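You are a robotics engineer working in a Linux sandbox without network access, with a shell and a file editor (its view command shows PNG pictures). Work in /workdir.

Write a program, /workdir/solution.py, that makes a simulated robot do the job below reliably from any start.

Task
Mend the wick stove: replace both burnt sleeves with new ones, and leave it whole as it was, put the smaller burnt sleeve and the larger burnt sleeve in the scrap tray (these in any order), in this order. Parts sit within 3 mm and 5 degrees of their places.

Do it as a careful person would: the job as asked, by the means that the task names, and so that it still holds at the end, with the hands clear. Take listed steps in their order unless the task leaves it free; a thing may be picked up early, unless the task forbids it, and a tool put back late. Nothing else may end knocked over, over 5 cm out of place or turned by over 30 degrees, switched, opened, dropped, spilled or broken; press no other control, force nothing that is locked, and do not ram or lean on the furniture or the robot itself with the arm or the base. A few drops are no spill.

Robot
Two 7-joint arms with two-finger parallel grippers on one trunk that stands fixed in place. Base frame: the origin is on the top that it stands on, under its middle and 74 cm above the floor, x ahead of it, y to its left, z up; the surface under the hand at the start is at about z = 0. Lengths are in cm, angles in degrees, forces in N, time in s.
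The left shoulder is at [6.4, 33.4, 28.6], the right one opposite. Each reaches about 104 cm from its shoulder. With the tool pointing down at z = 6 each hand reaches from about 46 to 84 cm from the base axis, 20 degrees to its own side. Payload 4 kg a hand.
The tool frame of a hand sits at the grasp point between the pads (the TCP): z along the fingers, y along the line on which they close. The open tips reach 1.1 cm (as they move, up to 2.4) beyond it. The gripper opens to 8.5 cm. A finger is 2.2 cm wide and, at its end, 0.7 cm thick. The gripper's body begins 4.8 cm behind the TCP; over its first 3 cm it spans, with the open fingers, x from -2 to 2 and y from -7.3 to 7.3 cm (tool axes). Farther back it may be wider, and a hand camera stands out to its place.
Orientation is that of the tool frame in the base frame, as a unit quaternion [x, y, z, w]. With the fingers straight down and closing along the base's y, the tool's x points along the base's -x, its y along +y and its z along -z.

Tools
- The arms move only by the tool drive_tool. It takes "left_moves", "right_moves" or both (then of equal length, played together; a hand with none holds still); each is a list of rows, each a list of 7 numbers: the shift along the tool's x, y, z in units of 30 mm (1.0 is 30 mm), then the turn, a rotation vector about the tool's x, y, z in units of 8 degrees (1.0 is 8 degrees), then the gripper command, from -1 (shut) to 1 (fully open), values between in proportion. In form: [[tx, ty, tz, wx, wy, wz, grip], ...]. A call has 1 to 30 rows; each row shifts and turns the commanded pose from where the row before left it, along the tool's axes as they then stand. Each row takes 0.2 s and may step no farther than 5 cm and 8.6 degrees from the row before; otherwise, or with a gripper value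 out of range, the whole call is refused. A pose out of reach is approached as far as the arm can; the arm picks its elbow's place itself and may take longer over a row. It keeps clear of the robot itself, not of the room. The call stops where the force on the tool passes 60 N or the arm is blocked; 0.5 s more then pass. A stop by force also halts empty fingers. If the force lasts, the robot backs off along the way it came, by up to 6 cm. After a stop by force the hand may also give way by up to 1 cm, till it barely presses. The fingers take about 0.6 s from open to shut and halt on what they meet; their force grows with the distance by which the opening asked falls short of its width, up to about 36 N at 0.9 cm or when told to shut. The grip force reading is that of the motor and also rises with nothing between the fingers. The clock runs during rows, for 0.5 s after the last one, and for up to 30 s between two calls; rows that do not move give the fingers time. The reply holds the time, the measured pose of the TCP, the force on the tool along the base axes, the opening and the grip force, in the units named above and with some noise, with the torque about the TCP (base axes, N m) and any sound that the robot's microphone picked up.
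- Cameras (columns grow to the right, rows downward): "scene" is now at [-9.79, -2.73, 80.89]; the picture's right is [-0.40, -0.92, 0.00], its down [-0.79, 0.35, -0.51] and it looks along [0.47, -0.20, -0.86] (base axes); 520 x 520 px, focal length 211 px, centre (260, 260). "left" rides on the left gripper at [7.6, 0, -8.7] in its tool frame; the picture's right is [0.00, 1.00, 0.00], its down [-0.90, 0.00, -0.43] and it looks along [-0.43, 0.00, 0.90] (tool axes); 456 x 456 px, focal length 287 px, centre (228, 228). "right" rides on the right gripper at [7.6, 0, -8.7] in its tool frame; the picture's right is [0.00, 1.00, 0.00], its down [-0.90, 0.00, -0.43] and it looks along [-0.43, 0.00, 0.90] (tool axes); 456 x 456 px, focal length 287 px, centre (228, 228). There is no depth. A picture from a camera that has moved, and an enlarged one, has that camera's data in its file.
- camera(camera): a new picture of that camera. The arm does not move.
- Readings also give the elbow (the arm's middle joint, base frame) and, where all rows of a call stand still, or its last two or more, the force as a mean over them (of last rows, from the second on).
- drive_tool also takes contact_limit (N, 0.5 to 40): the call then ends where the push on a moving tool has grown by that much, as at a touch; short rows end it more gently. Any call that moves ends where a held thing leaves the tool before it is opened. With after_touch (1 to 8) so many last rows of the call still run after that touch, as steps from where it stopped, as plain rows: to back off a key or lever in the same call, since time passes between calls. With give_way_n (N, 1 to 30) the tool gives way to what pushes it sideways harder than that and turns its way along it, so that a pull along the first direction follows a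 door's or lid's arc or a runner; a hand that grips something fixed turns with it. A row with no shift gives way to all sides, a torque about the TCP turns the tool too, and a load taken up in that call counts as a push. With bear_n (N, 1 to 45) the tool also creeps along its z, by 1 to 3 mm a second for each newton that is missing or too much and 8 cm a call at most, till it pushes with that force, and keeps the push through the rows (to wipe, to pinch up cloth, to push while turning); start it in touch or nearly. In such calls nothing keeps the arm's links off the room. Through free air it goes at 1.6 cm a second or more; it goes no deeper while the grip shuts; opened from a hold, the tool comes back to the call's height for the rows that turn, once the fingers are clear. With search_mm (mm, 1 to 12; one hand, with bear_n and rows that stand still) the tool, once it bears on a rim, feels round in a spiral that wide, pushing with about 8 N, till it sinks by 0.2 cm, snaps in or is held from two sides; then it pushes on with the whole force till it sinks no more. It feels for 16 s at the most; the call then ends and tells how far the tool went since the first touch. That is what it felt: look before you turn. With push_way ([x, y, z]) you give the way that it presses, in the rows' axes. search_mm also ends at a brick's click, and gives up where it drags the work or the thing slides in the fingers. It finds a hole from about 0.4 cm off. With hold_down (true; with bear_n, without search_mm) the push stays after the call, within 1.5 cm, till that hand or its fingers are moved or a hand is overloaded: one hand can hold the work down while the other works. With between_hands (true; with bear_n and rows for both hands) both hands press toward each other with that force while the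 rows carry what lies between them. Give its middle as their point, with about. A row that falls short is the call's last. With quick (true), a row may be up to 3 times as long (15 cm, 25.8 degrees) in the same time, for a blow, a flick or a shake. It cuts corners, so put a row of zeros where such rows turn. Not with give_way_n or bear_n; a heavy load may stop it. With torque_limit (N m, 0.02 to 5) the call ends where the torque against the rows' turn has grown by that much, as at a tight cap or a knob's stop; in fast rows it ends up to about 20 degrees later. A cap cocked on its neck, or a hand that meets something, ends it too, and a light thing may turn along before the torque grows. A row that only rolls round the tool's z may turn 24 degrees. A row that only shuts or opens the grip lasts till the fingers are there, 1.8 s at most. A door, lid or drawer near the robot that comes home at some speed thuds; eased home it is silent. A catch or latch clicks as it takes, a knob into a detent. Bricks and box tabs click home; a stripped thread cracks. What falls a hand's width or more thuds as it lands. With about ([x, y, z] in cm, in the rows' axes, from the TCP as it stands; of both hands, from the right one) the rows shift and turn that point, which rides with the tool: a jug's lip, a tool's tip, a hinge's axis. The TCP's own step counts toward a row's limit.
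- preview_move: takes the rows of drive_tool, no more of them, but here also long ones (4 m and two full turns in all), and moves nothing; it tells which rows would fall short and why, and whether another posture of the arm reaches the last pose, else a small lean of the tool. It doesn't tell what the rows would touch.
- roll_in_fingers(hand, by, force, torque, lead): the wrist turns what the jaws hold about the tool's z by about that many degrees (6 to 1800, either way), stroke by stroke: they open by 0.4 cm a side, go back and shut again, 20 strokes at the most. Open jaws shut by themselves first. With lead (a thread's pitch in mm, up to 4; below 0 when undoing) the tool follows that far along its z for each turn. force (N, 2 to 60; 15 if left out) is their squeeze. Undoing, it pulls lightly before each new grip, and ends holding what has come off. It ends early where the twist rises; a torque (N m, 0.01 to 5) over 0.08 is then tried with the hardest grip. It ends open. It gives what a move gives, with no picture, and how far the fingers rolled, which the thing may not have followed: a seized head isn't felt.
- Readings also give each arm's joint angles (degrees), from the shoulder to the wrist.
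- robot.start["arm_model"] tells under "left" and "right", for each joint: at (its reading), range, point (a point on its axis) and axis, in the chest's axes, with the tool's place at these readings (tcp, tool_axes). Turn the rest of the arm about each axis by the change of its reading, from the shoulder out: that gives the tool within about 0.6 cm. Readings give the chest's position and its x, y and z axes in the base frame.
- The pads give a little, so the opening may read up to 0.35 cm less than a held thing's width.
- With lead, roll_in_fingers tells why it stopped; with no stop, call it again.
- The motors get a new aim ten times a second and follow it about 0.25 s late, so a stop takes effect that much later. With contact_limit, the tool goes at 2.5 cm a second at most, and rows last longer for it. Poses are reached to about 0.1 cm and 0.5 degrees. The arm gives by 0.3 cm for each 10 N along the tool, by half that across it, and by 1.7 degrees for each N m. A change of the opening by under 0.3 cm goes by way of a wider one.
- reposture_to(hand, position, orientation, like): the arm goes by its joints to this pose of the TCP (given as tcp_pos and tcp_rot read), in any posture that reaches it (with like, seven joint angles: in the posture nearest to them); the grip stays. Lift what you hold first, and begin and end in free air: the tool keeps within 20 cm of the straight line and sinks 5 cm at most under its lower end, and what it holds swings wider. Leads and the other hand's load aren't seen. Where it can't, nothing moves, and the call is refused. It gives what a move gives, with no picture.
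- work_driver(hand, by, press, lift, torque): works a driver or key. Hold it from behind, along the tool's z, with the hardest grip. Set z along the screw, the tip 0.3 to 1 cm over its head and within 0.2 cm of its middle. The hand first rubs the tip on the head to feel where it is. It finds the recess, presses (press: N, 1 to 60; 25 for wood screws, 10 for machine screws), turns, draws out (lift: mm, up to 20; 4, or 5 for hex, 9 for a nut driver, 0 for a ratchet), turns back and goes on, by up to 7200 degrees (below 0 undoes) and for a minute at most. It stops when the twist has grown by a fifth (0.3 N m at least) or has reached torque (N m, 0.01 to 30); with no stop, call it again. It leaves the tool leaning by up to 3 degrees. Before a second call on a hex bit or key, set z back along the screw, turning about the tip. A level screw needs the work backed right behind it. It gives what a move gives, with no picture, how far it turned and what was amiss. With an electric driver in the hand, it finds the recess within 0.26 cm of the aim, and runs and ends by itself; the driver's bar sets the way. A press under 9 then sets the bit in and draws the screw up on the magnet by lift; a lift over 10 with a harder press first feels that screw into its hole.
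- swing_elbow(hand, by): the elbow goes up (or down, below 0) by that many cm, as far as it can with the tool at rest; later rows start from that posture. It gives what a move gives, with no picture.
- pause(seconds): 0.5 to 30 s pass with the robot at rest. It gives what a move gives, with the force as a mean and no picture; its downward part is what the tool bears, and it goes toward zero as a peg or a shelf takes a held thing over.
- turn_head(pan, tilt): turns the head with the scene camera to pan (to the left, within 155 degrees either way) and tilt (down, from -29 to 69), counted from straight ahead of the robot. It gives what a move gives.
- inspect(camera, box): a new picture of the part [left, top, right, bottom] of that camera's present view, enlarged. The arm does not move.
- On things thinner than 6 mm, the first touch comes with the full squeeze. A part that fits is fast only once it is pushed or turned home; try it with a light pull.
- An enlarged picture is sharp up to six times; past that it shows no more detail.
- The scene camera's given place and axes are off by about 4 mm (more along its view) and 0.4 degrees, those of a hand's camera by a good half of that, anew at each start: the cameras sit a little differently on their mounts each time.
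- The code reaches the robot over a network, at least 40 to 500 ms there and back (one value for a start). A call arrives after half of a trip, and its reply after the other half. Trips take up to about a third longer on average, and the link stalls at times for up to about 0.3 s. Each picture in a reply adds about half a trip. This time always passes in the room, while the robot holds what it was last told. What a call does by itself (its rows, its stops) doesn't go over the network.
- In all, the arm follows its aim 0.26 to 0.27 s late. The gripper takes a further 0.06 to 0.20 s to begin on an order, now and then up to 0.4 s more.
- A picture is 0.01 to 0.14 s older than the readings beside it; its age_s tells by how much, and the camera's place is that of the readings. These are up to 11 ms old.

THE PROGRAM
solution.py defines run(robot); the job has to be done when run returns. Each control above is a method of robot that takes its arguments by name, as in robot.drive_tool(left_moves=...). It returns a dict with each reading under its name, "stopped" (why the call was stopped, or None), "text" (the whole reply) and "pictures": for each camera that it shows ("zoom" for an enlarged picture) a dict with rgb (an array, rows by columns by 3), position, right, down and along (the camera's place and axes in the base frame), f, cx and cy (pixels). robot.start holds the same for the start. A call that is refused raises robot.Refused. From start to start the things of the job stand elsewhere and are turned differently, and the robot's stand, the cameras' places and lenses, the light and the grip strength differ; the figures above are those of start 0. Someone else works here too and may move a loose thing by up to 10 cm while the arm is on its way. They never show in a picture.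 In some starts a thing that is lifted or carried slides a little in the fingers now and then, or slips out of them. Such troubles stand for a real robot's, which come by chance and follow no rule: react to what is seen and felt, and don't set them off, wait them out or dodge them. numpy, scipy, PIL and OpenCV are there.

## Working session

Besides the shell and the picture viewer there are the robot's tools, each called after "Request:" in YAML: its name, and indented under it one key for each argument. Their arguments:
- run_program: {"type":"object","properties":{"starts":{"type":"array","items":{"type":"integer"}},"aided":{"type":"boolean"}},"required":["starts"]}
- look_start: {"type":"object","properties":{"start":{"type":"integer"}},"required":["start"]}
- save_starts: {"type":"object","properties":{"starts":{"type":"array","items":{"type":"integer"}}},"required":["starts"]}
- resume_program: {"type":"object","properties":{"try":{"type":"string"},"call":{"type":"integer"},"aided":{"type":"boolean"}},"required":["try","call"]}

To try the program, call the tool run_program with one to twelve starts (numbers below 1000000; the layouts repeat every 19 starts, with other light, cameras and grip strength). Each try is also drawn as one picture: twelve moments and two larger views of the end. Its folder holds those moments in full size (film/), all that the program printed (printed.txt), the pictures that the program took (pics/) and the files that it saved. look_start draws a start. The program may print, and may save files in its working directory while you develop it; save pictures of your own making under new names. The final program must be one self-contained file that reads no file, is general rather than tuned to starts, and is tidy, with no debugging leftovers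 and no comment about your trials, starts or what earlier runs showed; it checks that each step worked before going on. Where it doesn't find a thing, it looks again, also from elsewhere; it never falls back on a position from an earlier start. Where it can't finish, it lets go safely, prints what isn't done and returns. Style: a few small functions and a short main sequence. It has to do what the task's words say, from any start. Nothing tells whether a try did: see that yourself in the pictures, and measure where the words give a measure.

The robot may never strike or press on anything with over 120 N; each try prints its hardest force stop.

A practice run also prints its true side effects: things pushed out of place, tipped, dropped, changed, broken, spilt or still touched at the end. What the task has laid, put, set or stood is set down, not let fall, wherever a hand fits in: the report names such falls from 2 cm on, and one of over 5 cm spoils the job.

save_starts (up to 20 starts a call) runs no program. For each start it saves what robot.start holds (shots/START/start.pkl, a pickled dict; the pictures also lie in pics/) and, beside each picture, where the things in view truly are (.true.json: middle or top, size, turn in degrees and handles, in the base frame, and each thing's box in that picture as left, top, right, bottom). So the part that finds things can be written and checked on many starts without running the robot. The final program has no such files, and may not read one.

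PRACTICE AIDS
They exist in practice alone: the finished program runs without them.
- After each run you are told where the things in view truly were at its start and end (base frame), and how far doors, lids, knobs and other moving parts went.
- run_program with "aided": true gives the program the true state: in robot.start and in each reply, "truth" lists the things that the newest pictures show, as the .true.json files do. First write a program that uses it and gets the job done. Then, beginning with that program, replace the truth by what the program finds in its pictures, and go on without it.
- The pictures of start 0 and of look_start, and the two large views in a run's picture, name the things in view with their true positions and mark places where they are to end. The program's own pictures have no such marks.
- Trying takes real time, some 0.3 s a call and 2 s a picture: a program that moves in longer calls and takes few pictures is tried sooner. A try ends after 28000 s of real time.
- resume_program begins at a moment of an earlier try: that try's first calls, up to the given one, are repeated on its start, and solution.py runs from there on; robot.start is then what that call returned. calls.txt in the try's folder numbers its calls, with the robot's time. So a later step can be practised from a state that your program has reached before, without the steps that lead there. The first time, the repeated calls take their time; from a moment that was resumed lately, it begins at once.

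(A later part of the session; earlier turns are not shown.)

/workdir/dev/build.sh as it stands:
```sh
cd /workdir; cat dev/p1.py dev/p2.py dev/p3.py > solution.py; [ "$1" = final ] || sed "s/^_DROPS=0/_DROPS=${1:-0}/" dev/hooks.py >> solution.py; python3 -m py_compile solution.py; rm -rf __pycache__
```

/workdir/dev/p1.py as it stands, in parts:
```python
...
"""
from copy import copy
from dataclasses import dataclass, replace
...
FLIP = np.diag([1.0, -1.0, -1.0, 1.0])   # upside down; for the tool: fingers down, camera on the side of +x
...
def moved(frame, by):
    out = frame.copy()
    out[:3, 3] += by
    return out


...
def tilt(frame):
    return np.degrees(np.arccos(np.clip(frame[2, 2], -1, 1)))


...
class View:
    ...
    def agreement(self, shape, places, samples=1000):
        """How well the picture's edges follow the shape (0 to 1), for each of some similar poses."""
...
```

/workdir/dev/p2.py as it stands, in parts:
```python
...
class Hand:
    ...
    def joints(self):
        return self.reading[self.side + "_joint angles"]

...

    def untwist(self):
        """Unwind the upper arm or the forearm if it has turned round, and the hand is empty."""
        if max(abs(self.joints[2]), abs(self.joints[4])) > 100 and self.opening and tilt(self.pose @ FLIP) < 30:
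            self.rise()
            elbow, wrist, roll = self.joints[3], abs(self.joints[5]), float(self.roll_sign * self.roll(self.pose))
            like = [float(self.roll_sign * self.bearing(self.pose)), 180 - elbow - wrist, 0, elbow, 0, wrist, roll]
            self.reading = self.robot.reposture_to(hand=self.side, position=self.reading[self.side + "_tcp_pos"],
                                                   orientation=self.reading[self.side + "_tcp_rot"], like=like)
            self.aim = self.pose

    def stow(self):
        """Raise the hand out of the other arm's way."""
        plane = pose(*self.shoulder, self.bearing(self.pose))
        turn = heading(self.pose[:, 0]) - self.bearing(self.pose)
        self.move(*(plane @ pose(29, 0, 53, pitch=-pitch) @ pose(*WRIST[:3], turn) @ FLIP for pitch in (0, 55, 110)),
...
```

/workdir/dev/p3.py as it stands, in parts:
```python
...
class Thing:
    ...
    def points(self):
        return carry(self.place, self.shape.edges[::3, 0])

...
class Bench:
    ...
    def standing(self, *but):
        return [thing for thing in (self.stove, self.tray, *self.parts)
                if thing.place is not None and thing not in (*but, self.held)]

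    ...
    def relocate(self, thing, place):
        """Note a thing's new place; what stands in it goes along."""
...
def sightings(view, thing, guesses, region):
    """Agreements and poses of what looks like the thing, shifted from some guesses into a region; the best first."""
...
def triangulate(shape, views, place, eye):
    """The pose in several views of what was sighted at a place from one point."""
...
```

```bash
cd /workdir; sed -n 381,760p dev/p3.py
```

```text
    for thing in (bench.support, bench.spreader, bench.burnt_small, bench.burnt_large):
        thing.place = bench.seat(thing)


def find_stove(robot, bench, hand):
    """Place the stove and its parts from the head's picture, and return that view."""
    pan = robot.start["head pan, tilt"][0]
    for swing in (0, 30, -30):
        if swing:
            robot.turn_head(pan=pan + swing, tilt=55)
        view = hand.overview()
        for _, ring in sightings(view, bench.support, [pose(z=SUPPORT.seat)], distance_from(25 * spokes(0)) < 65):
            if looks(view.tint(SPREADER, moved(ring, (SPREADER.seat - SUPPORT.seat) * UP)), "warm"):
                put_together(bench, ring, [view])
                return bench.note(view)
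    raise Mishap("the stove is not to be seen")


def calibrate(bench):
    """See the pan support from several sides; that gives the camera's true mounting and the stove's pose."""
    hand, ring, views, rings = bench.hand, bench.support.place, [], []
    side = np.copysign(1, hand.roll_sign * hand.joints[6])
    for turn, aside, height in ((110, 7, 20), (110, -2, 9), (0, -4, 11), (-110, 3, 9)):
        travel(bench, pose(*ring[:3, 3], hand.bearing(ring) + side * turn) @ pose(-1, aside, height) @ FLIP)
        view = bench.look()
        for _, ring in sightings(view, bench.support, [ring], distance_from(ring[:, 3]) < 12)[:1]:
            views.append(view)
            rings.append(ring)
    if len(views) < 3:
        raise Mishap("the hand's camera does not find the stove")
    ring = moved(ring, np.mean(rings, 0)[:3, 3] - ring[:3, 3])

    def model(x):
        return [view.frame @ inv(pose(*x[:6])) @ inv(view.frame) @ ring @ pose(*x[6:]) for view in views]

    for _ in range(2):
        x = fit(views, SUPPORT, model, [0.3, 0.3, 0.3, 0.3, 0.3, 0.3, 1, 1, 0, 3])
        hand.mount, ring = hand.mount @ pose(*x[:6]), ring @ pose(*x[6:])
        for view in views:
            view.frame = view.frame @ pose(*x[:6])
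    put_together(bench, ring, views)
    return views


def survey(robot, bench):
    """Find the stove, choose a hand, check its camera, and find the tray and the new sleeves."""
    hands = [Hand(robot, side) for side in ("left", "right")]
    view = find_stove(robot, bench, hands[0])
    gaze = view.level(view.centre[None], 0)[0]
    bench.hand, idle = sorted(hands, key=lambda hand: norm(gaze + bench.stove.middle - 2 * hand.shoulder))
    middle = (gaze + bench.hand.pose[:3, 3]) / 2
    idle.stow()
    bench.hand.reading = idle.reading
    views = calibrate(bench)[:1] + look_round(bench, middle, 44)
    bench.note(bench.hand.overview())
    for thing in (bench.tray, bench.new_large, bench.new_small):
        if not identify(bench, thing, views):
            search(bench, thing)
    bench.table |= distance_to(bench.taken()) <= 2
    bench.core = footprint(np.array([thing.middle for thing in bench.standing()] + [hand.shoulder for hand in hands]))


# ---------------------------------------------------------------- picking up

def grasp_for(bench, thing):
    """The best tool pose for gripping a thing; in the stove, the hand keeps between the posts."""
    shape = thing.shape
    places = turned(thing.place, 90 if shape is TRAY else shape.period or 15)
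    if bench.in_stove(thing) and not shape.period:
        places = turned(pose(*thing.place[:3, 3], heading(bench.stove.place[:, 0])), 120)
    elif shape in (SMALL, LARGE) and not thing.level:
        places += turned(shape.flipped(thing.place))
    return easiest(bench, thing, places, shape.grips if thing.level else shape.rescues)


def approach(bench, thing):
    """Bring the open fingers up to the thing, following it if it is moved; the pose to grip it in."""
    for again in range(3):
        bench.hand.opening = FULL_OPEN
        locate(bench, thing)
        grip = inv(thing.place) @ grasp_for(bench, thing)
        bench.hand.opening, aim = thing.opening, thing.place @ grip
        travel(bench, aim @ pose(z=-RUN_UP))
        off = spot(bench, thing, bench.look())
        hidden = again and off == np.inf   # from here only, as it has shown from above once more
        if hidden or off < 0.8 and tilt(inv(aim) @ thing.place @ grip) < 15:
            return thing.place @ grip
    raise Mishap(f"the {thing.name} does not keep still")


def seize(bench, thing):
    """Close the fingers on the thing."""
    hand, grasp = bench.hand, approach(bench, thing)
    if not thing.level:
        thing.tried += (grasp,)
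    hand.settle(grasp @ pose(z=-RUN_UP))
    if hand.feel(grasp):
        hand.settle(grasp)
    elif apart(hand.pose, grasp) > 0.6:
        raise Mishap(f"the fingers met something on their way to the {thing.name}")
    hand.grip(0)
    if not in_fingers(hand, thing):
        raise Mishap(f"the fingers missed the {thing.name}")
    hold = inv(hand.pose) @ thing.place
    if thing.shape in (SMALL, LARGE) and tilt(FLIP @ hold) > 90:
        hold = thing.shape.flipped(hold)
    bench.held, bench.hold = thing, hold @ pose(yaw=heading(hold[1]) + 90)
    thing.set_down, thing.views, thing.tried = False, (), ()


def pick(bench, thing):
    """Grip the thing and lift it clear."""
    hand = bench.hand
    seize(bench, thing)
    bench.note(hand.overview())
    if not hand.move(moved(hand.pose, 1.5 * UP), step=0.4, contact_limit=10):
        raise Mishap(f"the {thing.name} does not come free")
    overhang = TRUNK[:, 0].max() + 3 + thing.shape.radius - norm(thing.middle[:2])
    if thing.middle[2] < 5 and overhang > 0:
        hand.feel(moved(hand.pose, overhang * spokes(heading(thing.middle))))
    check_hold(bench, hand.look())


def in_fingers(hand, thing):
    return -0.4 < hand.gap - thing.width < 0.14


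def slides(bench, view, extent):
    """The likeliest poses of the held thing, had it slid and swung in the fingers to some extent."""
    shifts = np.array(list(product(np.arange(-1.2, 1.3, 0.2), [0], np.arange(-0.6, 1.5 + 0.6 * extent, 0.2))))
    hits = []
    for pitch, roll in product(range(-12 * extent, 12 * extent + 1, 3), range(1 - extent, extent, 2)):
        holds = np.array([moved(bench.hold, shift - UP) for shift in shifts])
        places = bench.hand.pose @ pose(z=1, pitch=pitch, roll=roll) @ holds
        scores = view.agreement(bench.held.shape, places)
        hits.append((scores.max(), places[scores.argmax()]))
    return [place for _, place in sorted(hits, key=score_of)[-4:]]


def check_hold(bench, view):
    """Feel that the thing is still in the fingers, and see how it sits there; False if that does not show."""
    hand, thing = bench.hand, bench.held
    if not in_fingers(hand, thing):
        raise Mishap(f"the {thing.name} is not in the fingers")
    score, place = refine([view], thing.shape, hand.pose @ bench.hold, loose=True)
    found = [(score + 0.06, place)]
    for extent in (1, 5):
        found += [refine([view], thing.shape, place, loose=True) for place in slides(bench, view, extent)]
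        score, place = max(found, key=score_of)
        if score > thing.shape.sure:
            break
    if score > thing.shape.least:
        bench.hold = inv(hand.pose) @ place
    return score > thing.shape.least


# ---------------------------------------------------------------- setting down

def resting_tool(bench, place):
    """The tool pose in which the held thing rests at a place, leaning a little if the arm needs that."""
    shape, tool = bench.held.shape, bench.hand.leaned(place @ inv(bench.hold))
    return shape.grounded(tool @ bench.hold, shape.lowest(place)) @ inv(bench.hold)


def hover(bench, places, base):
    """Bring the held thing exactly above the handiest of some places; that place, as last seen."""
    thing = bench.held
    place = easiest(bench, thing, places, [(thing.width, inv(bench.hold))]) @ bench.hold
    thing.tried += (place @ inv(bench.hold),)
    columns = bench.obstacles()
    below = columns[norm(columns[:, :2] - place[:2, 3], axis=1) < thing.shape.radius, 2]
    lift = ((below - place[2, 3]).max(initial=0) + 2.8 + thing.shape.slack) * UP
    travel(bench, moved(resting_tool(bench, place), lift))
    for _ in range(3):
        view = bench.look()
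        if not check_hold(bench, view) and base:
            raise Mishap(f"the {thing.name} sits badly in the fingers")
        if base:
            score, seen = refine([view], base.shape, base.place)
            if score < 0.25:
                raise Mishap(f"the {base.name} is not where it was")
            place = seen @ inv(base.place) @ place
            bench.relocate(base, seen)
        aim = moved(resting_tool(bench, place), lift)
        off = norm((bench.hand.pose - aim) @ [0, 0, -8, 1])
        if off > 3:
            raise Mishap(f"the {thing.name} has shifted on its way")
        bench.hand.settle(aim)
        if off < 0.6:
            break
    return place


def lower(bench, place, play):
    """Lower the held thing till it rests, which must be at about the height of its place."""
    hand, tool = bench.hand, resting_tool(bench, place)
    above = moved(tool, (play + 1.3) * UP)
    if hand.feel(above):
        hand.settle(above)
        for force in (3.5, 7):
            hand.move(moved(tool, -(play + 0.6) * UP), step=0.2, contact_limit=force)
            if -play - 0.25 < hand.pose[2, 3] - tool[2, 3] < play and in_fingers(hand, bench.held):
                return
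    raise Mishap(f"the {bench.held.name} does not come to rest where it should")


def release(bench, place):
    """Open the fingers and draw them back; a thing that stands on its edge slides down them and settles upright."""
    hand, thing = bench.hand, bench.held
    thing.place = pose(*place[:2, 3], thing.shape.lowest(place), heading(place[:, 0]))
    thing.set_down, thing.tried, bench.held = True, (), None
    hand.grip(thing.opening)
    away = moved(hand.pose, -thing.shape.radius * tilt(place) / 40 * spokes(heading(hand.pose[:, 2])))
    back = away @ pose(z=-6)
    above = moved(upright(back), (hand.pose[2, 3] + 10 - back[2, 3]) * UP)
    hand.move(*map(hand.leaned, (away, back, above)), step=1.5)


def showing(bench, base):
    """The parts in the stove or the tray that can be seen from above."""
    if base is bench.tray:
        return [part for part in bench.standing(bench.stove, bench.tray) if bench.in_tray(part)]
    return [part for part in bench.stack() if bench.spreader not in bench.stack() or part.shape.seat >= SPREADER.seat]


def put(bench, places, base=None):
    """Set the held thing down at one of some places on a base, let go, and see how things then stand."""
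    thing, place = bench.held, hover(bench, places, base)
    lower(bench, place, 0.3 if base is bench.stove else len(thing.tried))
    release(bench, place)
    view = bench.look()
    for other in [base, *showing(bench, base)] if base else [thing]:
        if spot(bench, other, view) > 2 and other is not base:
            locate(bench, other)


def free_places(bench, thing):
    """Places on the bare table with room for a thing and for the hand, the handiest first."""
    hand, room, toll = bench.hand, bench.room() - thing.shape.radius, bench.toll(thing.shape.radius)
    onward = bench.tray if thing.colour == "rust" else bench.stove
    ways = way_costs(hand.pose[:, 3], toll) + way_costs(onward.middle, toll)
    worth = (0.3 * room.clip(max=8) + room.clip(max=4) + 3 * room.clip(max=2.5) + 0.5 * bench.headroom().clip(max=13)
             - (distance_to(bench.core) - 19).clip(0) + CELLS[..., 0].clip(max=12)
             - (abs(distance_from(hand.shoulder) - 46) - 18).clip(0) - (26 - distance_from(hand.other_shoulder)).clip(0)
             - 0.012 * ways)
    worth[room < 1.5] = -np.inf
    places = []
    while len(places) < 25 and worth.max() > -1e3:
        places.append(pose(*CELLS[np.unravel_index(worth.argmax(), worth.shape)]))
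        worth[distance_from(places[-1][:, 3]) < 5] = -np.inf
    if not places:
        raise Mishap("there is no room on the table")
    return places


def askew(bench):
    """Whether the thing is held too crookedly to be put anywhere but on the open table."""
    return tilt(FLIP @ bench.hold) > 25


def set_aside(bench, thing):
    """Stand the held thing on the table, as nearly upright as the hand can turn it."""
    tips = {max(tilt(FLIP @ bench.hold) - lean, 0) for lean in (82, 72, 62)}
    places = free_places(bench, thing)[:None if askew(bench) else 1 + len(thing.tried)]
    put(bench, [option @ thing.shape.grounded(pose(pitch=tip))
                for tip in tips for place in places for option in turned(place)])


def fit_in(bench, thing):
    """Set the held thing on its seat in the stove."""
    put(bench, turned(bench.seat(thing), 120), bench.stove)


def scrap(bench, thing):
    """Stand the held sleeve in a free half of the scrap tray."""
    along, across = 7 - thing.shape.radius, 4 - thing.shape.radius
    places = [bench.tray.place @ pose(x, y, TRAY_FLOOR) for x in (-along, along) for y in (-across, 0, across)]
    others = np.vstack([other.points[:, :2] for other in bench.standing(bench.tray)])
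    rooms = cdist([place[:2, 3] for place in places], others).min(1).clip(max=thing.shape.radius + 2.5)
    put(bench, [option for place, room in zip(places, rooms) if room == rooms.max() for option in turned(place)],
        bench.tray)


# ---------------------------------------------------------------- the job

def left_to_do(bench):
    """The steps that are still needed, as pairs of a thing and what to do with it."""
    stack = (bench.new_small, bench.new_large, bench.spreader, bench.support)
    missing = list(dropwhile(lambda part: part.set_down and bench.in_stove(part, play=0.25), stack))
    burnt = [part for part in (bench.burnt_small, bench.burnt_large) if not (part.set_down and bench.in_tray(part))]
    in_the_way = [part for part in bench.standing()
                  if part in missing + burnt and (not part.parked or missing and bench.in_tray(part))]
    return ([(part, set_aside) for part in in_the_way if in_the_way != missing[:1]]
            + [(part, fit_in) for part in missing] + [(part, scrap) for part in burnt])


def take_step(bench, thing, action):
    if not bench.held:
        pick(bench, thing)
    (action if bench.held is thing and not askew(bench) else set_aside)(bench, bench.held)


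def draw_back(bench):
    """Draw the hand back after a mishap; the thing that has slipped from it, if any."""
    hand, thing = bench.hand, bench.held
    if thing:
        hand.grip(0)
        if in_fingers(hand, thing):
            hand.move(moved(hand.pose, 2 * UP), step=0.5, contact_limit=10)
            return None
        thing.place, bench.held = pose(*(hand.pose @ bench.hold)[:2, 3]), None
    hand.grip(hand.opening or min(hand.gap + 2, FULL_OPEN))
    hand.move(hand.leaned(moved(hand.pose @ pose(z=-RUN_UP), 3 * UP)), step=1.5)
    return thing


def take_stock(bench, astray):
    """Free the hand, find the thing that has gone astray, and look over the stove and the tray."""
    if bench.held:
        set_aside(bench, bench.held)
    if astray:
        search(bench, astray)
    bench.hand.opening = FULL_OPEN
    for base in (bench.stove, bench.tray):
        locate(bench, base)
        for part in bench.parts:
            if part in showing(bench, base):
                locate(bench, part)


def work(bench):
    """Take the steps one by one till a last look shows that none is left."""
    mishaps, in_a_row, astray, thing = 0, 0, None, None
    for _ in range(40):
        try:
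            if astray or in_a_row > 1 or not left_to_do(bench):
                take_stock(bench, astray)
                astray = None
                if not left_to_do(bench):
                    return
            thing, action = left_to_do(bench)[0]
            take_step(bench, thing, action)
            in_a_row, thing = 0, None
        except (Mishap, bench.hand.robot.Refused):
            mishaps, in_a_row, astray = mishaps + 1, in_a_row + 1, draw_back(bench) or astray
            if in_a_row > 1 and not bench.held:
                astray = astray or thing
            if mishaps > 14 or in_a_row > 4:
                raise


def let_go(bench):
    """Set down whatever is still held, and take the hand clear of everything."""
    hand = bench.hand
    try:
        if bench.held:
            set_aside(bench, bench.held)
    except (Mishap, hand.robot.Refused):
        if bench.held:
            hand.feel(moved(hand.pose, -hand.pose[2, 3] * UP))
            release(bench, hand.pose @ bench.hold)
    hand.rise()


def run(robot):
    bench = Bench()
    try:
        survey(robot, bench)
        work(bench)
    except (Mishap, robot.Refused) as why:
        print("Cannot go on:", why)
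    if bench.hand:
        let_go(bench)
    for thing, action in left_to_do(bench):
        print("Not done:", action.__name__.replace("_", " "), "the", thing.name)
```

```bash
cd /workdir; cat dev/hooks.py; cat dev/f.sh; cat dev/ti.sh; cat dev/ti.py; cat dev/rp.py; cat dev/ed.py
```

```text
# ======== development hooks
import pickle as _pk, time as _tm, traceback as _tb
_LOG=open('log.txt','w'); _REC=[]; _S={'n':0,'truth':None,'depth':0}
def _log(*a): _LOG.write(' '*_S['depth']+' '.join(map(str,a))+'\n'); _LOG.flush()
def _P(p):
    if isinstance(p,np.ndarray) and p.shape==(4,4): return '<%.2f %.2f %.2f|%.1f %.1f %.1f>'%(*p[:3,3],*Rotation.from_matrix(p[:3,:3]).as_euler('ZYX',degrees=True))
    if isinstance(p,Thing): return p.name
    if isinstance(p,float): return '%.2f'%p
    if isinstance(p,(list,tuple)): return '['+' '.join(_P(q) for q in p[:2])+']'
    if isinstance(p,(Bench,View,Hand,Shape)) or hasattr(p,'drive_tool'): return ''
    return getattr(p,'__name__',None) or str(p)[:60]
_DROPS=0
def _maybe_drop(s,n,k):
    b=_S.get('bench')
    if not(_DROPS and n=='drive_tool' and b and b.held and any(f.name=='glide' for f in _tb.extract_stack())) or askew(b): return k,False
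    if 'rng' not in _S: _S['rng']=np.random.default_rng(int(abs(sum(s.start['left_tcp_pos']+s.start['right_tcp_pos']))*100)); _S['due']=set(_S['rng'].choice(11,_DROPS,replace=False)); _S['carry']=-1
    if _S.get('last') is b.held.place: return k,False
    _S['last']=b.held.place; _S['carry']+=1
    if _S['carry'] not in _S['due']: return k,False
    key=b.hand.side+'_moves'; rows=k[key]; r=min(int(_S['rng'].integers(1,11)),len(rows)-3)
    print('TEST DROP #%d'%(_S['n']+1),b.held.name,r); _log('TEST DROP')
    return {key:rows[:r]+[row[:6]+[2*(b.held.width+1.0)/FULL_OPEN-1] for row in rows[r:r+5]]},True
class _Rob:
    def __init__(s,r): s._r=r; s.start=r.start; s.Refused=r.Refused; _REC.append(('start',{},s._strip(r.start)))
    def _strip(s,o):
        o=dict(o); o['pictures']={c:{**p,'rgb':cv2.imencode('.png',p['rgb'])[1]} for c,p in o.get('pictures',{}).items()}; return o
    def __getattr__(s,n):
        def f(**k):
            k,dropped=_maybe_drop(s,n,k); o=getattr(s._r,n)(**k)
            if dropped: o=dict(o,stopped='test')
            _REC.append((n,k,s._strip(o))); _S['n']+=1
            if o.get('pictures') and o.get('truth'): _S['truth']=o['truth']+(_S['truth'] or [])[:60]
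            h='left' if 'left_moves' in k or k.get('hand')=='left' else 'right'
            if 'clock' in o:
                ex=[x[:170] for x in o['text'].split('\n') if not x.startswith(('left_','right_','clock','chest','head','stops so')) and 'joints allow' not in x]
                _log('#%d'%_S['n'],n[:5],'t',o['clock'],_P(tool_pose(o,h)@FLIP),'F',*np.round(o[h+'_force']).astype(int),'gap',o[h+'_finger_gap'],'J',*np.round(o[h+'_joint angles']).astype(int),k.get('contact_limit',''),*['TOUCH' if 'as much as was asked' in x else '!! '+x for x in ex])
            else: _log('#%d'%_S['n'],n,k.get('camera',o['text'][:200]))
            return o
        return f
def _trace(holder,name,after=None):
    g=globals(); f=g.get(name) if holder is None else getattr(holder,name,None)
    if f is None: return
    def w(*a,**k):
        quiet=name in('sightings','recognise','take_step','spot','check_hold')
        if not quiet: _log('>',name,*map(_P,a))
        _S['depth']+=1
        try: o=f(*a,**k)
        except Mishap as e:
            if not hasattr(e,'seen'): e.seen=1; _log('MISHAP',e); _S['bench'].hand and _S['bench'].hand.reading.get('stopped')=='test' or print('mishap #%d'%_S['n'],e)
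            raise
        finally: _S['depth']-=1
        if (o is not None or after) and not (name=='sightings' and (not o or _tb.extract_stack()[-2].name in('nearby','recognise'))): _log('<',name,_P(o),after(o,*a) if after else '')
        return o
    w.__name__=name; w.__doc__=f.__doc__
    if holder is None: g[name]=w
    else: setattr(holder,name,w)
def _err(th,pl):
    T=[t for t in _S['truth'] or [] if 'centre' in t and t['name'] in th.name and ('sleeve' not in th.name or abs(min(t['size'])-2*th.shape.radius)<.3)]
    if not T: return ''
    return 'err %s tilt %s'%(np.round(carry(pl,[th.shape.height/2*UP])[0]-T[0]['centre'],2),T[0]['tilt'])
_trace(None,'search',lambda o,b,t:str(print('found #%d'%_S['n'],t.name,t.middle.round(),round(tilt(t.place)),_err(t,t.place))))
for _n in 'survey calibrate pick lower set_aside fit_in scrap draw_back take_stock take_step let_go travel'.split(): _trace(None,_n)
_trace(None,'spot',lambda o,b,t,*a:_P(t.place)+' %.2f '%_S['view'].agreement(t.shape,t.place[None])[0]+_err(t,t.place)+str((o or 0)>1.2 and print('moved #%d'%_S['n'],t.name,round(o,1)) or ''))
_lk=Hand.look
def _look(s): _S['view']=_lk(s); return _S['view']
Hand.look=_look
_ch=check_hold
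def check_hold(b,*a):
    h=b.hold; o=_ch(b,*a); d=FLIP@b.hold@inv(FLIP@h)
    if norm((b.hold-h)[:3,3])>.35 or tilt(d)>5: print('slid #%d'%_S['n'],b.held.name,_P(d))
    return o
_trace(None,'recognise',lambda o,b,t,*a:t.name+' '+(_err(t,o[1]) if o[0] else ''))
_trace(None,'sightings',lambda o,v,t,*a:t.name+(' tint %s %s'%(v.tint(t.shape,o[0][1]).round(2),_err(t,o[0][1])) if o else ''))
_trace(None,'check_hold',lambda o,b,*a:b.held.name+' '+_P(FLIP@b.hold)+' %.2f '%_S['view'].agreement(b.held.shape,(b.hand.pose@b.hold)[None])[0]+_err(b.held,b.hand.pose@b.hold))
_trace(None,'put_together',lambda o,b,*a:'yaw %.0f mount '%heading(b.stove.place[:,0])+_P(b.hand.mount) if b.hand else '')
_PATHS=[]; _PUT=[]
_gl=glide; _mv=Hand.move
def _move(s,*g,**k):
    b=_S.get('bench')
    if b and b.held and len(g)>2: _PATHS.append(np.array([(p@b.hold)[:3,3] for p in g])); _PUT.append(carry(g[-1]@b.hold,b.held.shape.edges[:,0])); _PUT.append(b.held.points)
    return _mv(s,*g,**k)
Hand.move=_move
_bi=Bench.__init__
def _init(s): _bi(s); _S['bench']=s
Bench.__init__=_init
def _map():
    b=_S['bench']; K=4; im=np.full(b.table.shape+(3,),90,'u1'); im[b.table]=230; im[b.unexplained(~b.table)]=30; im[b.unexplained(b.clutter)]=(150,220,250)
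    im=cv2.resize(im,None,fx=K,fy=K,interpolation=0); px=lambda p:tuple(int(v) for v in (p[1::-1]-CORNER[::-1]+.5)*K)
    for pts in _PUT+[TRUNK]+[t.points for t in b.standing()]:
        for p in pts: cv2.circle(im,px(p),0,(120,0,120))
    for w in _PATHS:
        for p,q in zip(w,w[1:]): cv2.line(im,px(p),px(q),(0,160,0) if p[2]<4 else (255,120,0) if p[2]<8 else (0,0,255),1,cv2.LINE_AA)
    cv2.imwrite('map.png',im[::-1,::-1][60:560,100:-60])
_run=run
def run(robot):
    t=_tm.process_time()
    try: _run(_Rob(robot))
    except Exception: _log(_tb.format_exc()); print(_tb.format_exc()[-600:])
    finally: _log('cpu',_tm.process_time()-t); _pk.dump(_REC,open('rec.pkl','wb')); _map()
f () 
{ 
    awk -v a="#$2 " -v b="#$3 " 'index($0,a){p=1} p{print} index($0,b){exit}' runs/$1/log.txt | sed -E 's/^ *//; s/drive //; s/the commanded pose is now the measured one//; s/ t [0-9.]+//; s/(left|right) hand out of reach, approached as far as the arm can: row 1$//; s/(left|right) hand out of reach, approached as far as the arm can: row [0-9]+ //; s/ \(1 is at the shoulder\)//; s/([0-9]\.[0-9])[0-9]([ |])/\1\2/g' | grep -v camera | cut -c1-${4:-200}
}
OMP_NUM_THREADS=1 timeout 570 python3 -u /workdir/dev/ti.py "$@" 2>&1 | cut -c1-150 | sed 's/_start/_/; s/true tilt//; s/ sleeve//; s/smaller/sm/; s/larger/lg/; s/flame //; s/pan //'
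"""offline check of identify on recorded searches: ti.py 'glob' [call]"""
import sys; sys.path.insert(0,'/workdir/dev')
from rp import *
import rp
from multiprocessing import Pool
def cases(pat):
    for dd in sorted(glob.glob('/workdir/runs/'+pat)):
        if not os.path.exists(dd+'/rec.pkl'): continue
        n=0; seen=set(); fresh=True
        for l in open(dd+'/log.txt'):
            m=re.match(r'\s*#(\d+) ',l)
            if m: n=int(m[1])
            if '< draw_back' in l: fresh=True
            m=re.search(r'> search  (.*)',l)
            if m and fresh and n>22: fresh=False; yield os.path.basename(dd),n,m[1].strip()
def truth_of(R,n,th):
    for r in R[n::-1]+R[n:]:
        for t in r[2].get('truth') or []:
            if 'centre' in t and t['name'] in th.name and ('sleeve' not in th.name or abs(min(t['size'])-2*th.shape.radius)<.3): return t
def bench_at(d,n,name):
    R=rec(d); M=mount_of(d); b=Bench(); cams=[i for i in range(len(R)) if R[i][0]=='camera']
    t=truth_of(R,14,b.spreader); b.stove.place=pose(*t['centre'][:2],0,t['turn']+30 if 'turn' in t else -15)
    t=truth_of(R,n,b.tray); b.tray.place=pose(*t['centre'][:2],0,t.get('turn',t.get('yaw',0)))
    th=[p for p in b.parts if p.name==name][0]
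    for i in [i for i in cams if i<21]: b.note(view_at(R,i,M))
    for p in b.parts:
        t=truth_of(R,n+8,p)
        if t and p is not th: p.place=levelled(p.shape,pose(*(np.array(t['centre'])-p.shape.height/2*UP-(p.shape is SUPPORT)*np.array([.7,.7,0])),-15))
    b.table|=distance_to(b.taken())<=2
    b.core=footprint(np.array([t.middle for t in b.standing()]+[[6,33,0],[6,-33,0]]))
    idx=[i for i in cams if i>n][:3]; vs=[view_at(R,i,M) for i in idx]; b.hand=vs[-1].hand
    b.doubt(b.hand.pose[:,3],38); [b.note(v) for v in vs]
    return b,th,vs,truth_of(R,idx[-1],th)
def one(c):
    d,n,name=c; b,th,vs,t=bench_at(*c); log=[]
    def r(*a):
        o=recognise(*a); log.append('%.2f/%.0f'%(o[0],norm(replace(th,place=o[1]).middle-t['centre'])) if o[0] else '-'); return o
    rp.recognise=r; t0=time.time(); ok=identify(b,th,vs)
    return '%s #%d %s true tilt %d %s -> %s  [%s] %.0fs'%(d,n,name,t['tilt'],np.round(t['centre']),'tilt %.0f err %.1f'%(tilt(th.place),norm(th.middle-t['centre'])) if ok else 'NONE',' '.join(log),time.time()-t0)
if __name__=='__main__':
    cv2.setNumThreads(1)
    for s in Pool(2).imap(one,[c for c in cases(sys.argv[1]) if len(sys.argv)<3 or sys.argv[2] in c[2]]): print(s)
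"""tools on a recorded run"""
import sys,glob,time,pickle,os,re; sys.path.insert(0,'/workdir/dev')
for f in ('p1','p2','p3'): exec(open(f'/workdir/dev/{f}.py').read())
def rec(d):
    return pickle.load(open(glob.glob(f'/workdir/runs/{d}/rec.pkl')[0],'rb'))
def full(o):
    o=dict(o); o['pictures']={c:{**p,'rgb':cv2.imdecode(p['rgb'],1)} for c,p in o['pictures'].items()}; return o
def mount_of(d):
    m=re.findall(r'mount <(.*)>',open(glob.glob(f'/workdir/runs/{d}/log.txt')[0]).read())
    return pose(*map(float,m[-1].replace('|',' ').split())) if m else np.eye(4)
def hand_at(R,n,side):
    class R0: start=R[0][2]
    h=Hand(R0,side); h.reading=[r[2] for r in R[:n+1] if 'clock' in r[2]][-1]; return h
def view_at(R,n,mount=np.eye(4)):
    cam=R[n][1]['camera']; h=hand_at(R,n,cam if cam!='scene' else 'right')
    v=View(list(full(R[n][2])['pictures'].values())[0],list(h.arm_solids(cam)),mount if cam!='scene' else np.eye(4)); v.truth=R[n][2].get('truth'); v.hand=h; return v
def draw(v,items=(),k=1.0,text=''):
    im=(255*(v.rgb/255)**.8).astype('u1')
    if items: im[cv2.morphologyEx(v.open,cv2.MORPH_GRADIENT,np.ones((2,2)))>0]=(0,160,255)
    im=cv2.resize(im,None,fx=k,fy=k,interpolation=cv2.INTER_AREA)
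    for sh,pl in items:
        for u in v.project(carry(pl,v.outline(sh,pl)[0])): cv2.circle(im,tuple(((u+.5)*k*16-8).astype(int)),8,(255,0,255),-1,cv2.LINE_AA,4)
    cv2.putText(im,text,(4,14),0,.5,(255,255,0),1,cv2.LINE_AA)
    return im
def sheet(ims,cols,f='/tmp/a.png'):
    ims=[cv2.resize(i,ims[0].shape[1::-1],interpolation=cv2.INTER_AREA) for i in ims]; ims+=[0*ims[0]]*(-len(ims)%cols)
    cv2.imwrite(f,np.vstack([np.hstack(ims[i:i+cols]) for i in range(0,len(ims),cols)])[...,::-1])
def P(p): return '<%.2f %.2f %.2f|%.1f %.1f %.1f>'%(*p[:3,3],*Rotation.from_matrix(p[:3,:3]).as_euler('ZYX',degrees=True))
if __name__=='__main__':
    ims=[]
    for a in sys.argv[1:]:
        if not a.isdigit(): R=rec(a); d=a; continue
        n=[i for i in range(int(a),len(R)) if R[i][0] in('camera','inspect')][0]
        ims.append(draw(view_at(R,n),k=.8,text=f'{d} #{n}'))
    sheet(ims,min(4,len(ims)))
"""edit helpers: replace a top-level function / method / text"""
import re
def sub(f,old,new):
    p=f'/workdir/dev/{f}.py'; s=open(p).read(); assert s.count(old)==1,(s.count(old),old); open(p,'w').write(s.replace(old,new))
def fn(f,name,new):
    p=f'/workdir/dev/{f}.py'; L=open(p).read().split('\n')
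    i=[k for k,l in enumerate(L) if re.match(r'\s*def %s\('%name,l)]; assert len(i)==1,(name,i); i=i[0]
    ind=len(L[i])-len(L[i].lstrip()); j=i+1
    while j<len(L) and (not L[j].strip() or len(L[j])-len(L[j].lstrip())>ind): j+=1
    if new.strip():
        while not L[j-1].strip(): j-=1
    L[i:j]=new.strip('\n').split('\n') if new.strip() else []
    open(p,'w').write('\n'.join(L))
```

```bash
cd /workdir; . dev/f.sh; cat runs/018_start6/printed.txt | tail -12; grep -c . runs/018_start6/log.txt; tail -75 runs/018_start6/log.txt | sed -E 's/^ *//; s/drive //; s/ t [0-9.]+//; s/([0-9]\.[0-9])[0-9]([ |])/\1\2/g' | grep -v camera | cut -c1-170 | head -48
```

```text
TEST DROP #28 pan support 1
found #43 pan support [12. -9. 19.] 43 err [-0.66 -0.53 -0.52] tilt 43
TEST DROP #85 flame spreader 4
found #94 flame spreader [ 44. -13.   1.] 0 err [ 0.13  0.07 -0.05] tilt 0
slid #113 larger burnt sleeve <-0.18 0.13 0.20|-0.3 -10.5 -2.7>
slid #116 larger burnt sleeve <0.13 -0.18 -0.23|3.4 10.8 3.0>
TEST DROP #159 smaller new sleeve 6
found #168 smaller new sleeve [ 46. -32.   4.] 0 err [0.06 0.19 0.  ] tilt 0
Cannot go on: it found no way there; nothing moved
Not done: fit in the pan support
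Not done: scrap the smaller burnt sleeve
Not done: scrap the larger burnt sleeve
509
< spot 0.1 <44.0 -13.0 0.0|-0.1 0.0 0.0> 0.7 err [ 0.0 -0.0 -0.05] tilt 0
> travel  <42.9 -15.0 9.0|59.9 -20.0 180.0>
#217 <42.8 -14.9 18.7|59.8 -19.9 -0.1> F 0 -1 0 gap 3.4 J -7 16 -28 119 -10 32 49 
#218 <42.6 -14.9 8.8|59.7 -19.8 -0.1> F 0 0 0 gap 3.4 J -3 29 -25 127 -7 11 49 
< spot 0.0 <44.0 -13.0 0.0|-0.1 0.0 0.0> 0.8 err [ 0.0 -0.0 -0.05] tilt 0
#220 <42.7 -14.9 9.0|59.7 -20.3 0.0> F 1 0 1 gap 3.4 J -4 29 -26 127 -7 11 49 
#221 <42.9 -14.9 9.1|59.7 -19.9 -0.1> F -1 0 -1 gap 3.4 J -3 29 -25 126 -7 12 49 
#222 <42.9 -15.0 9.1|59.7 -19.8 -0.1> F 0 0 0 gap 3.4 J -3 29 -25 126 -7 12 49 
#223 <44.0 -13.4 3.8|60.1 -20.1 -0.0> F 0 0 0 gap 3.4 J 2 38 -22 126 -6 3 48 3.5
#224 <43.8 -13.5 3.9|60.1 -20.1 -0.0> F -1 0 0 gap 3.4 J 1 38 -22 126 -6 3 48 
#225 <43.7 -13.4 4.0|60.1 -20.1 -0.0> F 0 0 1 gap 3.4 J 1 38 -22 126 -6 3 48 
#226 <43.7 -13.4 4.0|60.1 -20.1 -0.0> F 0 0 0 gap 1.3 J 1 38 -22 126 -6 3 48 
#228 <43.9 -13.3 5.4|60.1 -20.1 -0.0> F -1 -1 -2 gap 1.3 J 1 36 -22 125 -6 6 48 10
< check_hold True flame spreader <-0.8 -0.0 -3.8|0.1 19.2 -0.3> 0.8 err [ 0.0 -0.0  0.09] tilt 0
> fit_in  flame spreader
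> travel  <12.1 -11.0 23.5|105.0 -19.2 -179.6>
#230 <12.1 -10.9 23.5|104.7 -19.3 0.6> F -1 0 -1 gap 1.3 J -3 -22 -36 136 -36 61 91 
#231 <12.2 -10.9 23.6|104.7 -19.3 0.6> F 0 0 0 gap 1.3 J -3 -22 -36 136 -36 61 91 
< check_hold True flame spreader <-0.8 -0.0 -3.7|0.1 19.0 1.0> 0.7 err [0.0 0.0 0.12] tilt 1
#233 <12.1 -10.9 23.5|105.0 -18.0 -0.4> F -1 0 0 gap 1.3 J -3 -23 -37 136 -36 61 89 
> lower  <12.1 -10.6 16.2|105.1 0.0 0.0> 0.30
#234 <12.0 -11.0 21.8|104.9 -17.6 0.0> F 0 0 0 gap 1.3 J -3 -20 -40 138 -36 56 89 3.5
#235 <12.1 -11.1 21.7|105.1 -17.9 -0.5> F 0 0 0 gap 1.3 J -3 -20 -40 139 -36 56 90 
#236 <12.0 -11.1 20.2|105.0 -18.1 -0.3> F 0 0 -1 gap 1.3 J -3 -18 -42 141 -38 51 91 3.5 TOUCH
#237 <12.0 -11.1 20.2|105.4 -17.6 -0.0> F 0 0 0 gap 3.4 J -3 -18 -42 141 -37 52 90 
#238 <12.6 -12.9 30.5|105.3 -0.1 -0.1> F -1 0 0 gap 3.4 J -8 -26 -48 117 -19 82 71 
< spot 0.0 <12.0 -10.5 0.0|-134.8 0.0 0.0> 0.6 
< spot 0.1 <12.0 -10.7 16.2|105.2 0.0 0.0> 0.7 err [ 0.0 -0.0 -0.05] tilt 0
> pick  pan support
> travel  <24.6 11.0 12.7|75.4 0.0 180.0>
#240 <24.5 10.7 12.5|75.6 0.4 0.2> F 0 -1 0 gap 8.4 J -80 -48 -117 94 -46 68 50 
#241 swing <24.5 10.7 12.5|75.6 0.3 0.1> F 0 0 0 gap 8.4 J -103 -35 -160 95 -14 53 24  !! right hand out of reach, approached as far as the arm can: row 1
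< spot 0.0 <23.8 8.0 0.0|75.5 0.0 0.0> 0.7 err [-0.8 -0.2  0.  ] tilt 0
> travel  <24.6 11.0 8.2|75.5 0.0 180.0>
#243 <24.5 10.8 35.6|75.6 0.2 0.1> F 0 0 0 gap 2.8 J -97 -25 -148 68 -13 91 22 15
> draw_back 
#244 <24.5 10.8 35.6|75.6 0.2 0.1> F 0 0 0 gap 2.8 J -97 -25 -148 68 -13 91 22 
#245 <24.2 10.9 43.6|75.6 0.2 0.1> F 0 1 0 gap 2.8 J -100 -26 -148 51 -14 106 21  !! right hand out of reach, approached as far as the arm can: row 6 (row 6: the arm woul
> pick  pan support
> travel  <24.6 11.0 12.7|75.5 0.0 180.0>
#246 <24.2 10.8 43.7|75.6 0.2 0.1> F 0 -1 -1 gap 8.4 J -100 -26 -148 51 -14 106 21 15
> draw_back 
#247 <24.2 10.8 43.7|75.6 0.2 0.1> F 0 1 -1 gap 8.4 J -100 -26 -148 51 -14 106 21 
#248 <24.2 10.8 43.7|75.6 0.2 0.1> F 0 0 -1 gap 8.4 J -100 -26 -148 51 -14 106 21  !! right hand out of reach, approached as far as the arm can: row 1 (row 1: the arm wou
> take_stock  pan support
> search  pan support
> travel  <25.0 6.0 38.0|179.7 0.0 -180.0>
#249 <24.2 10.8 43.7|75.6 0.2 0.1> F 0 0 1 gap 8.4 J -100 -26 -148 51 -14 106 21 15
```

```bash
cd /workdir; cat runs/018_start4/printed.txt | cut -c1-140 | head -30; . dev/f.sh; f 018_start4 183 200 170 | grep -v '^#' | head -30; sh dev/ti.sh '018_start4' new
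```

```text
TEST DROP #48 flame spreader 8
found #57 flame spreader [12.  1.  1.] 143 err [-0.03 -0.05 -0.26] tilt 144
mishap #74 the fingers met something on their way to the flame spreader
found #84 flame spreader [12.  1.  1.] 143 err [-0.03 -0.05 -0.18] tilt 144
slid #104 flame spreader <-0.71 0.13 -0.15|0.8 -26.6 2.3>
slid #110 flame spreader <-0.19 0.01 -0.45|0.0 1.6 -0.0>
moved #117 flame spreader 4.5
slid #157 smaller burnt sleeve <-0.01 0.09 -0.50|1.3 0.4 -0.5>
TEST DROP #177 smaller new sleeve 1
found #186 smaller new sleeve [ 36. -21.   4.] 23 err [ 1.32 -1.02 -0.51] tilt 0
moved #192 smaller new sleeve 3.0
TEST DROP #206 smaller new sleeve 7
found #215 smaller new sleeve [ 27. -14.   4.] 12 err [ 0.06  0.73 -0.62] tilt 0
slid #231 smaller new sleeve <-0.11 0.07 0.17|1.8 2.8 -0.5>
mishap #255 the arm was stopped on its way
found #266 larger new sleeve [ 55. -41.   3.] 0 err [0.03 0.16 0.  ] tilt 0
slid #285 larger new sleeve <0.13 0.03 -1.02|-0.4 -0.4 -0.3>
TEST DROP #305 flame spreader 9
found #314 flame spreader [ 57. -36.   1.] 144 err [ 0.02  0.01 -0.16] tilt 144
moved #328 flame spreader 1.6
mishap #337 the fingers missed the flame spreader
found #345 flame spreader [ 57. -36.   1.] 143 err [ 0.02  0.01 -0.1 ] tilt 144
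moved #381 flame spreader 1.4
mishap #393 the arm was stopped on its way
found #402 flame spreader [ 54. -48.   1.] 144 err [ 0.04 -0.11 -0.31] tilt 144
slid #431 flame spreader <-0.56 -0.22 -0.85|-1.8 -3.3 -0.2>
mishap #434 the arm was stopped on its way
found #444 flame spreader [ 84. -40.   1.] 0 err [-0.05 -0.03 -0.05] tilt 0
> travel  <28.0 -15.0 38.0|154.0 0.0 -180.0>
< sightings [[0.6 <34.4 -19.4 0.0|0.0 0.0 0.0>] [0.4 <-11.3 2.0 0.0|0.0 0.0 0.0>]] smaller new sleeve tint [ 0.0 -0.01] err [0.   0.1 0.  ] tilt 0
< sightings [[0.5 <34.3 -19.4 0.0|0.0 0.0 0.0>]] smaller new sleeve tint [0.0 0.04] err [-0.0  0.1  0.  ] tilt 0
< sightings [[0.6 <34.2 -19.6 0.0|0.0 0.0 0.0>]] smaller new sleeve tint [0.   0.04] err [-0.1 -0.0  0.  ] tilt 0
< recognise [0.6 <34.3 -19.5 0.0|0.0 0.0 0.0>] smaller new sleeve err [-0.0  0.1   0.  ] tilt 0
< recognise [0 None] smaller new sleeve 
< sightings [[0.9 <34.9 -19.4 -1.3|-0.0 -2.1 1.0>] [0.8 <-1.2 -2.1 1.7|93.9 66.7 3.4>]] smaller new sleeve tint [ 0.0 -0.  ] err [ 0.3  0.1 -1.35] tilt 0
< sightings [[0.9 <34.7 -21.5 -0.0|88.7 14.5 -2.9>] [0.8 <34.7 -17.5 -0.2|-96.8 15.1 1.3>]] smaller new sleeve tint [0.0 0.04] err [ 0.1 -0.8 -0.15] tilt 0
< sightings [[0.9 <36.9 -21.5 0.1|132.3 22.7 -4.5>] [0.8 <34.6 -19.9 -1.2|0.2 1.5 0.4>]] smaller new sleeve tint [0.0 0.05] err [ 1.2 -1.   -0.16] tilt 0
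< recognise [0.8 <37.0 -21.5 -0.1|132.7 22.7 -4.3>] smaller new sleeve err [ 1.3 -1.0 -0.51] tilt 0
< search None None
> travel  <12.0 -10.6 32.0|104.8 0.0 180.0>
< spot 0.0 <12.0 -10.6 0.0|104.8 0.0 0.0> 0.7 
> travel  <32.3 -37.6 21.0|43.9 0.0 180.0>
< sightings [[0.7 <32.7 -38.0 0.0|43.9 0.0 0.0>]] scrap tray tint [0.6 0.04] err [ 0.1 -0.2  0.  ] tilt 0
< spot 0.1 <32.1 -37.7 0.0|43.9 0.0 0.0> 0.6 err [-0.4  0.0  0.  ] tilt 0
> pick  smaller new sleeve
> travel  <35.0 -20.0 16.7|-31.8 0.0 180.0>
< sightings [[0.6 <34.6 -19.7 -0.7|131.7 4.8 -1.7>]] smaller new sleeve tint [-0.    0.06] err [-0.0  0.0 -0.72] tilt 0
< spot 3.0 <34.6 -19.7 -0.7|131.7 4.8 -1.7> 0.6 err [-0.0  0.0 -0.72] tilt 0
> travel  <34.0 -19.4 16.6|-33.2 0.0 180.0>
< spot 0.5 <34.3 -19.5 -0.4|132.6 0.8 -0.2> 0.7 err [-0.1  0.0 -0.42] tilt 0
> travel  <34.1 -19.4 12.4|-32.4 -0.8 -180.0>
< spot 0.1 <34.3 -19.5 -0.2|131.0 0.6 -0.1> 0.7 err [-0.1   0.0 -0.29] tilt 0
018_4 #180 sm new  0 [ 34. -20.   4.] -> tilt 0 err 0.1  [0.66/0 - 0.48/40 0.45/34 0.54/33] 46s
018_4 #209 sm new  0 [ 27. -15.   4.] -> tilt 0 err 0.1  [0.66/0 0.40/18 0.84/0] 18s
018_4 #258 lg new  0 [ 55. -41.   3.] -> tilt 0 err 0.1  [0.73/0 - 0.85/0] 20s
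```

```bash
cd /workdir; python3 - <<'E'
import sys; sys.path.insert(0,'/workdir/dev'); from ed import *
fn('p3','recognise','''
def rating(shape, views, place):
    """The agreement of a pose with the two best of several views; standing is likelier than leaning."""
    nudged = np.array([moved(place, nudge) for nudge in product((-0.15, 0, 0.15), repeat=3)])
    scores = sorted(view.agreement(shape, nudged).max() for view in views)
    return np.mean(scores[-2:]) + 0.05 * (abs(place[2, 2]) > 0.995)


def possible(bench, thing, place):
    """Whether a thing can be at a place: not sunk in the table or the stove, nor where its twin is."""
    seen = replace(thing, place=place)
    ground = np.interp(norm((seen.points - bench.stove.middle)[:, :2], axis=1), (2.2, 2.6, 9), (8.5, 5, 0))
    if thing in bench.parts and (seen.points[:, 2] < ground - 1).any():
        return False
    return all(norm(seen.middle - other.middle) > 2 for other in bench.standing(thing) if other.shape is thing.shape)


def recognise(bench, thing, views, guesses, region):
    """The rating and pose of what several views together show most like the thing."""
    places = [triangulate(thing.shape, views, place, view.frame[:3, 3])
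              for view in views for _, place in sightings(view, thing, guesses, region)[:3]]
    return max(((rating(thing.shape, views, place), place) for place in places if possible(bench, thing, place)),
               key=score_of, default=(0, None))
''')
sub('p3','''    score, place = max(found, key=score_of)
    if score < 1.2 * shape.least:
        return False
    thing.views = tuple(views)
    bench.relocate(thing, place)
    return True
''','''    places = [place for score, place in found if score > 1.2 * shape.least]
    if places:
        thing.views = tuple(views)
        bench.relocate(thing, max(places, key=lambda place: rating(shape, keen, place)))
    return bool(places)
''')
fn('p2','untwist','''
    def untwist(self):
        """Unwind the upper arm or the forearm if it has turned round, and the hand is empty."""
        for get_clear in (self.rise, self.retire):
            if max(abs(self.joints[2]), abs(self.joints[4])) > 100 and self.opening and tilt(self.pose @ FLIP) < 30:
                get_clear()
                base, roll = (float(self.roll_sign * angle(self.pose)) for angle in (self.bearing, self.roll))
                elbow, wrist = self.joints[3], abs(self.joints[5])
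                with suppress(self.robot.Refused):
                    self.reading = self.robot.reposture_to(
                        hand=self.side, like=[base, 180 - elbow - wrist, 0, elbow, 0, wrist, roll],
                        position=self.reading[self.side + "_tcp_pos"], orientation=self.reading[self.side + "_tcp_rot"])
                self.aim = self.pose
''')
sub('p1','from copy import copy','from contextlib import suppress\nfrom copy import copy')
E
grep -h -B2 ' repos ' runs/01[6-8]*/log.txt | sed -E 's/^ *//; s/drive //; s/ t [0-9.]+//; s/([0-9]\.[0-9])[0-9]([ |])/\1\2/g; s/F .* J/J/' | grep '^#' | cut -c1-110 | head -40; grep -c ' repos ' runs/01[4-8]*/log.txt | grep -v ':0' | tr '\n' ' '
```

```text
#16 <38.5 -33.5 44.0|-0.1 0.2 0.2> J 103 -2 104 82 2 98 1 
#17 repos <38.5 -33.5 44.0|-0.2 0.0 0.2> J 102 -2 104 82 1 98 2 
#21 <38.5 -33.5 44.0|-115.0 0.1 -0.1> J 109 -1 111 82 1 98 -112 
#22 repos <38.5 -33.5 44.0|-115.1 0.0 0.2> J 99 -2 100 82 2 98 -114 
#26 <14.9 -11.3 35.9|-15.2 0.0 0.2> J 164 28 135 108 -19 93 -42 
#27 repos <14.9 -11.3 35.9|-15.2 0.3 0.4> J 44 -11 -18 106 -4 84 -76 
#9 <9.6 -11.6 36.0|-34.7 -0.0 -0.1> J -38 19 -135 107 13 87 -134 
#10 repos <9.6 -11.6 36.0|-34.6 -0.1 -0.2> J 78 -13 -1 108 0 86 -114 
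#6 <14.9 -4.8 39.6|-36.0 0.0 0.1> J -47 2 -119 91 2 90 -108 
#7 repos <14.8 -4.8 39.5|-36.1 -0.0 0.3> J -47 3 -119 92 2 90 -108 
#10 <10.1 -11.5 35.9|-36.6 -0.1 -0.1> J -45 17 -137 107 12 86 -131 
#11 repos <10.2 -11.5 35.9|-36.7 -0.1 -0.1> J 76 -13 -2 108 0 85 -115 
#288 <41.8 -46.8 44.3|-15.4 0.7 0.6> J -66 37 -100 68 -141 -113 147 
#289 repos <41.8 -46.8 44.3|-15.4 0.6 0.7> J -24 11 -3 69 0 100 6 
#558 <54.6 -60.5 36.1|-29.8 0.1 -0.1> J -47 44 -53 44 -145 -104 162 
#559 repos <54.7 -60.5 36.0|-29.5 0.0 0.1> J -29 36 2 46 -1 98 1 
#632 <60.2 -45.7 44.2|-15.1 -4.3 0.3> J -26 41 -53 30 -143 -113 165 
#633 repos <60.3 -45.7 44.2|-15.0 -4.6 0.5> J -13 35 1 32 -1 108 -1 
#78 <53.2 77.1 36.1|45.0 -8.5 -0.4> J -53 49 -45 28 -144 -100 168 15
#79 repos <53.2 77.1 36.1|44.9 -8.5 -0.3> J -43 45 1 29 -1 97 -2 
#480 <26.2 13.7 35.8|105.0 0.1 0.2> J -98 -31 -145 60 -17 94 53 15
#481 repos <26.1 13.8 35.7|105.1 -0.0 0.3> J 65 28 -2 60 1 92 38 
runs/014_start1/log.txt:1 runs/014_start15/log.txt:3 runs/014_start5/log.txt:1 runs/016_start0/log.txt:3 runs/016_start1/log.txt:1 runs/016_start3/log.txt:2 runs/017_start6/log.txt:3 runs/018_start37/log.txt:1 runs/018_start4/log.txt:1 
```

```bash
cd /workdir; sh dev/build.sh
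```

```text
(no output)
```

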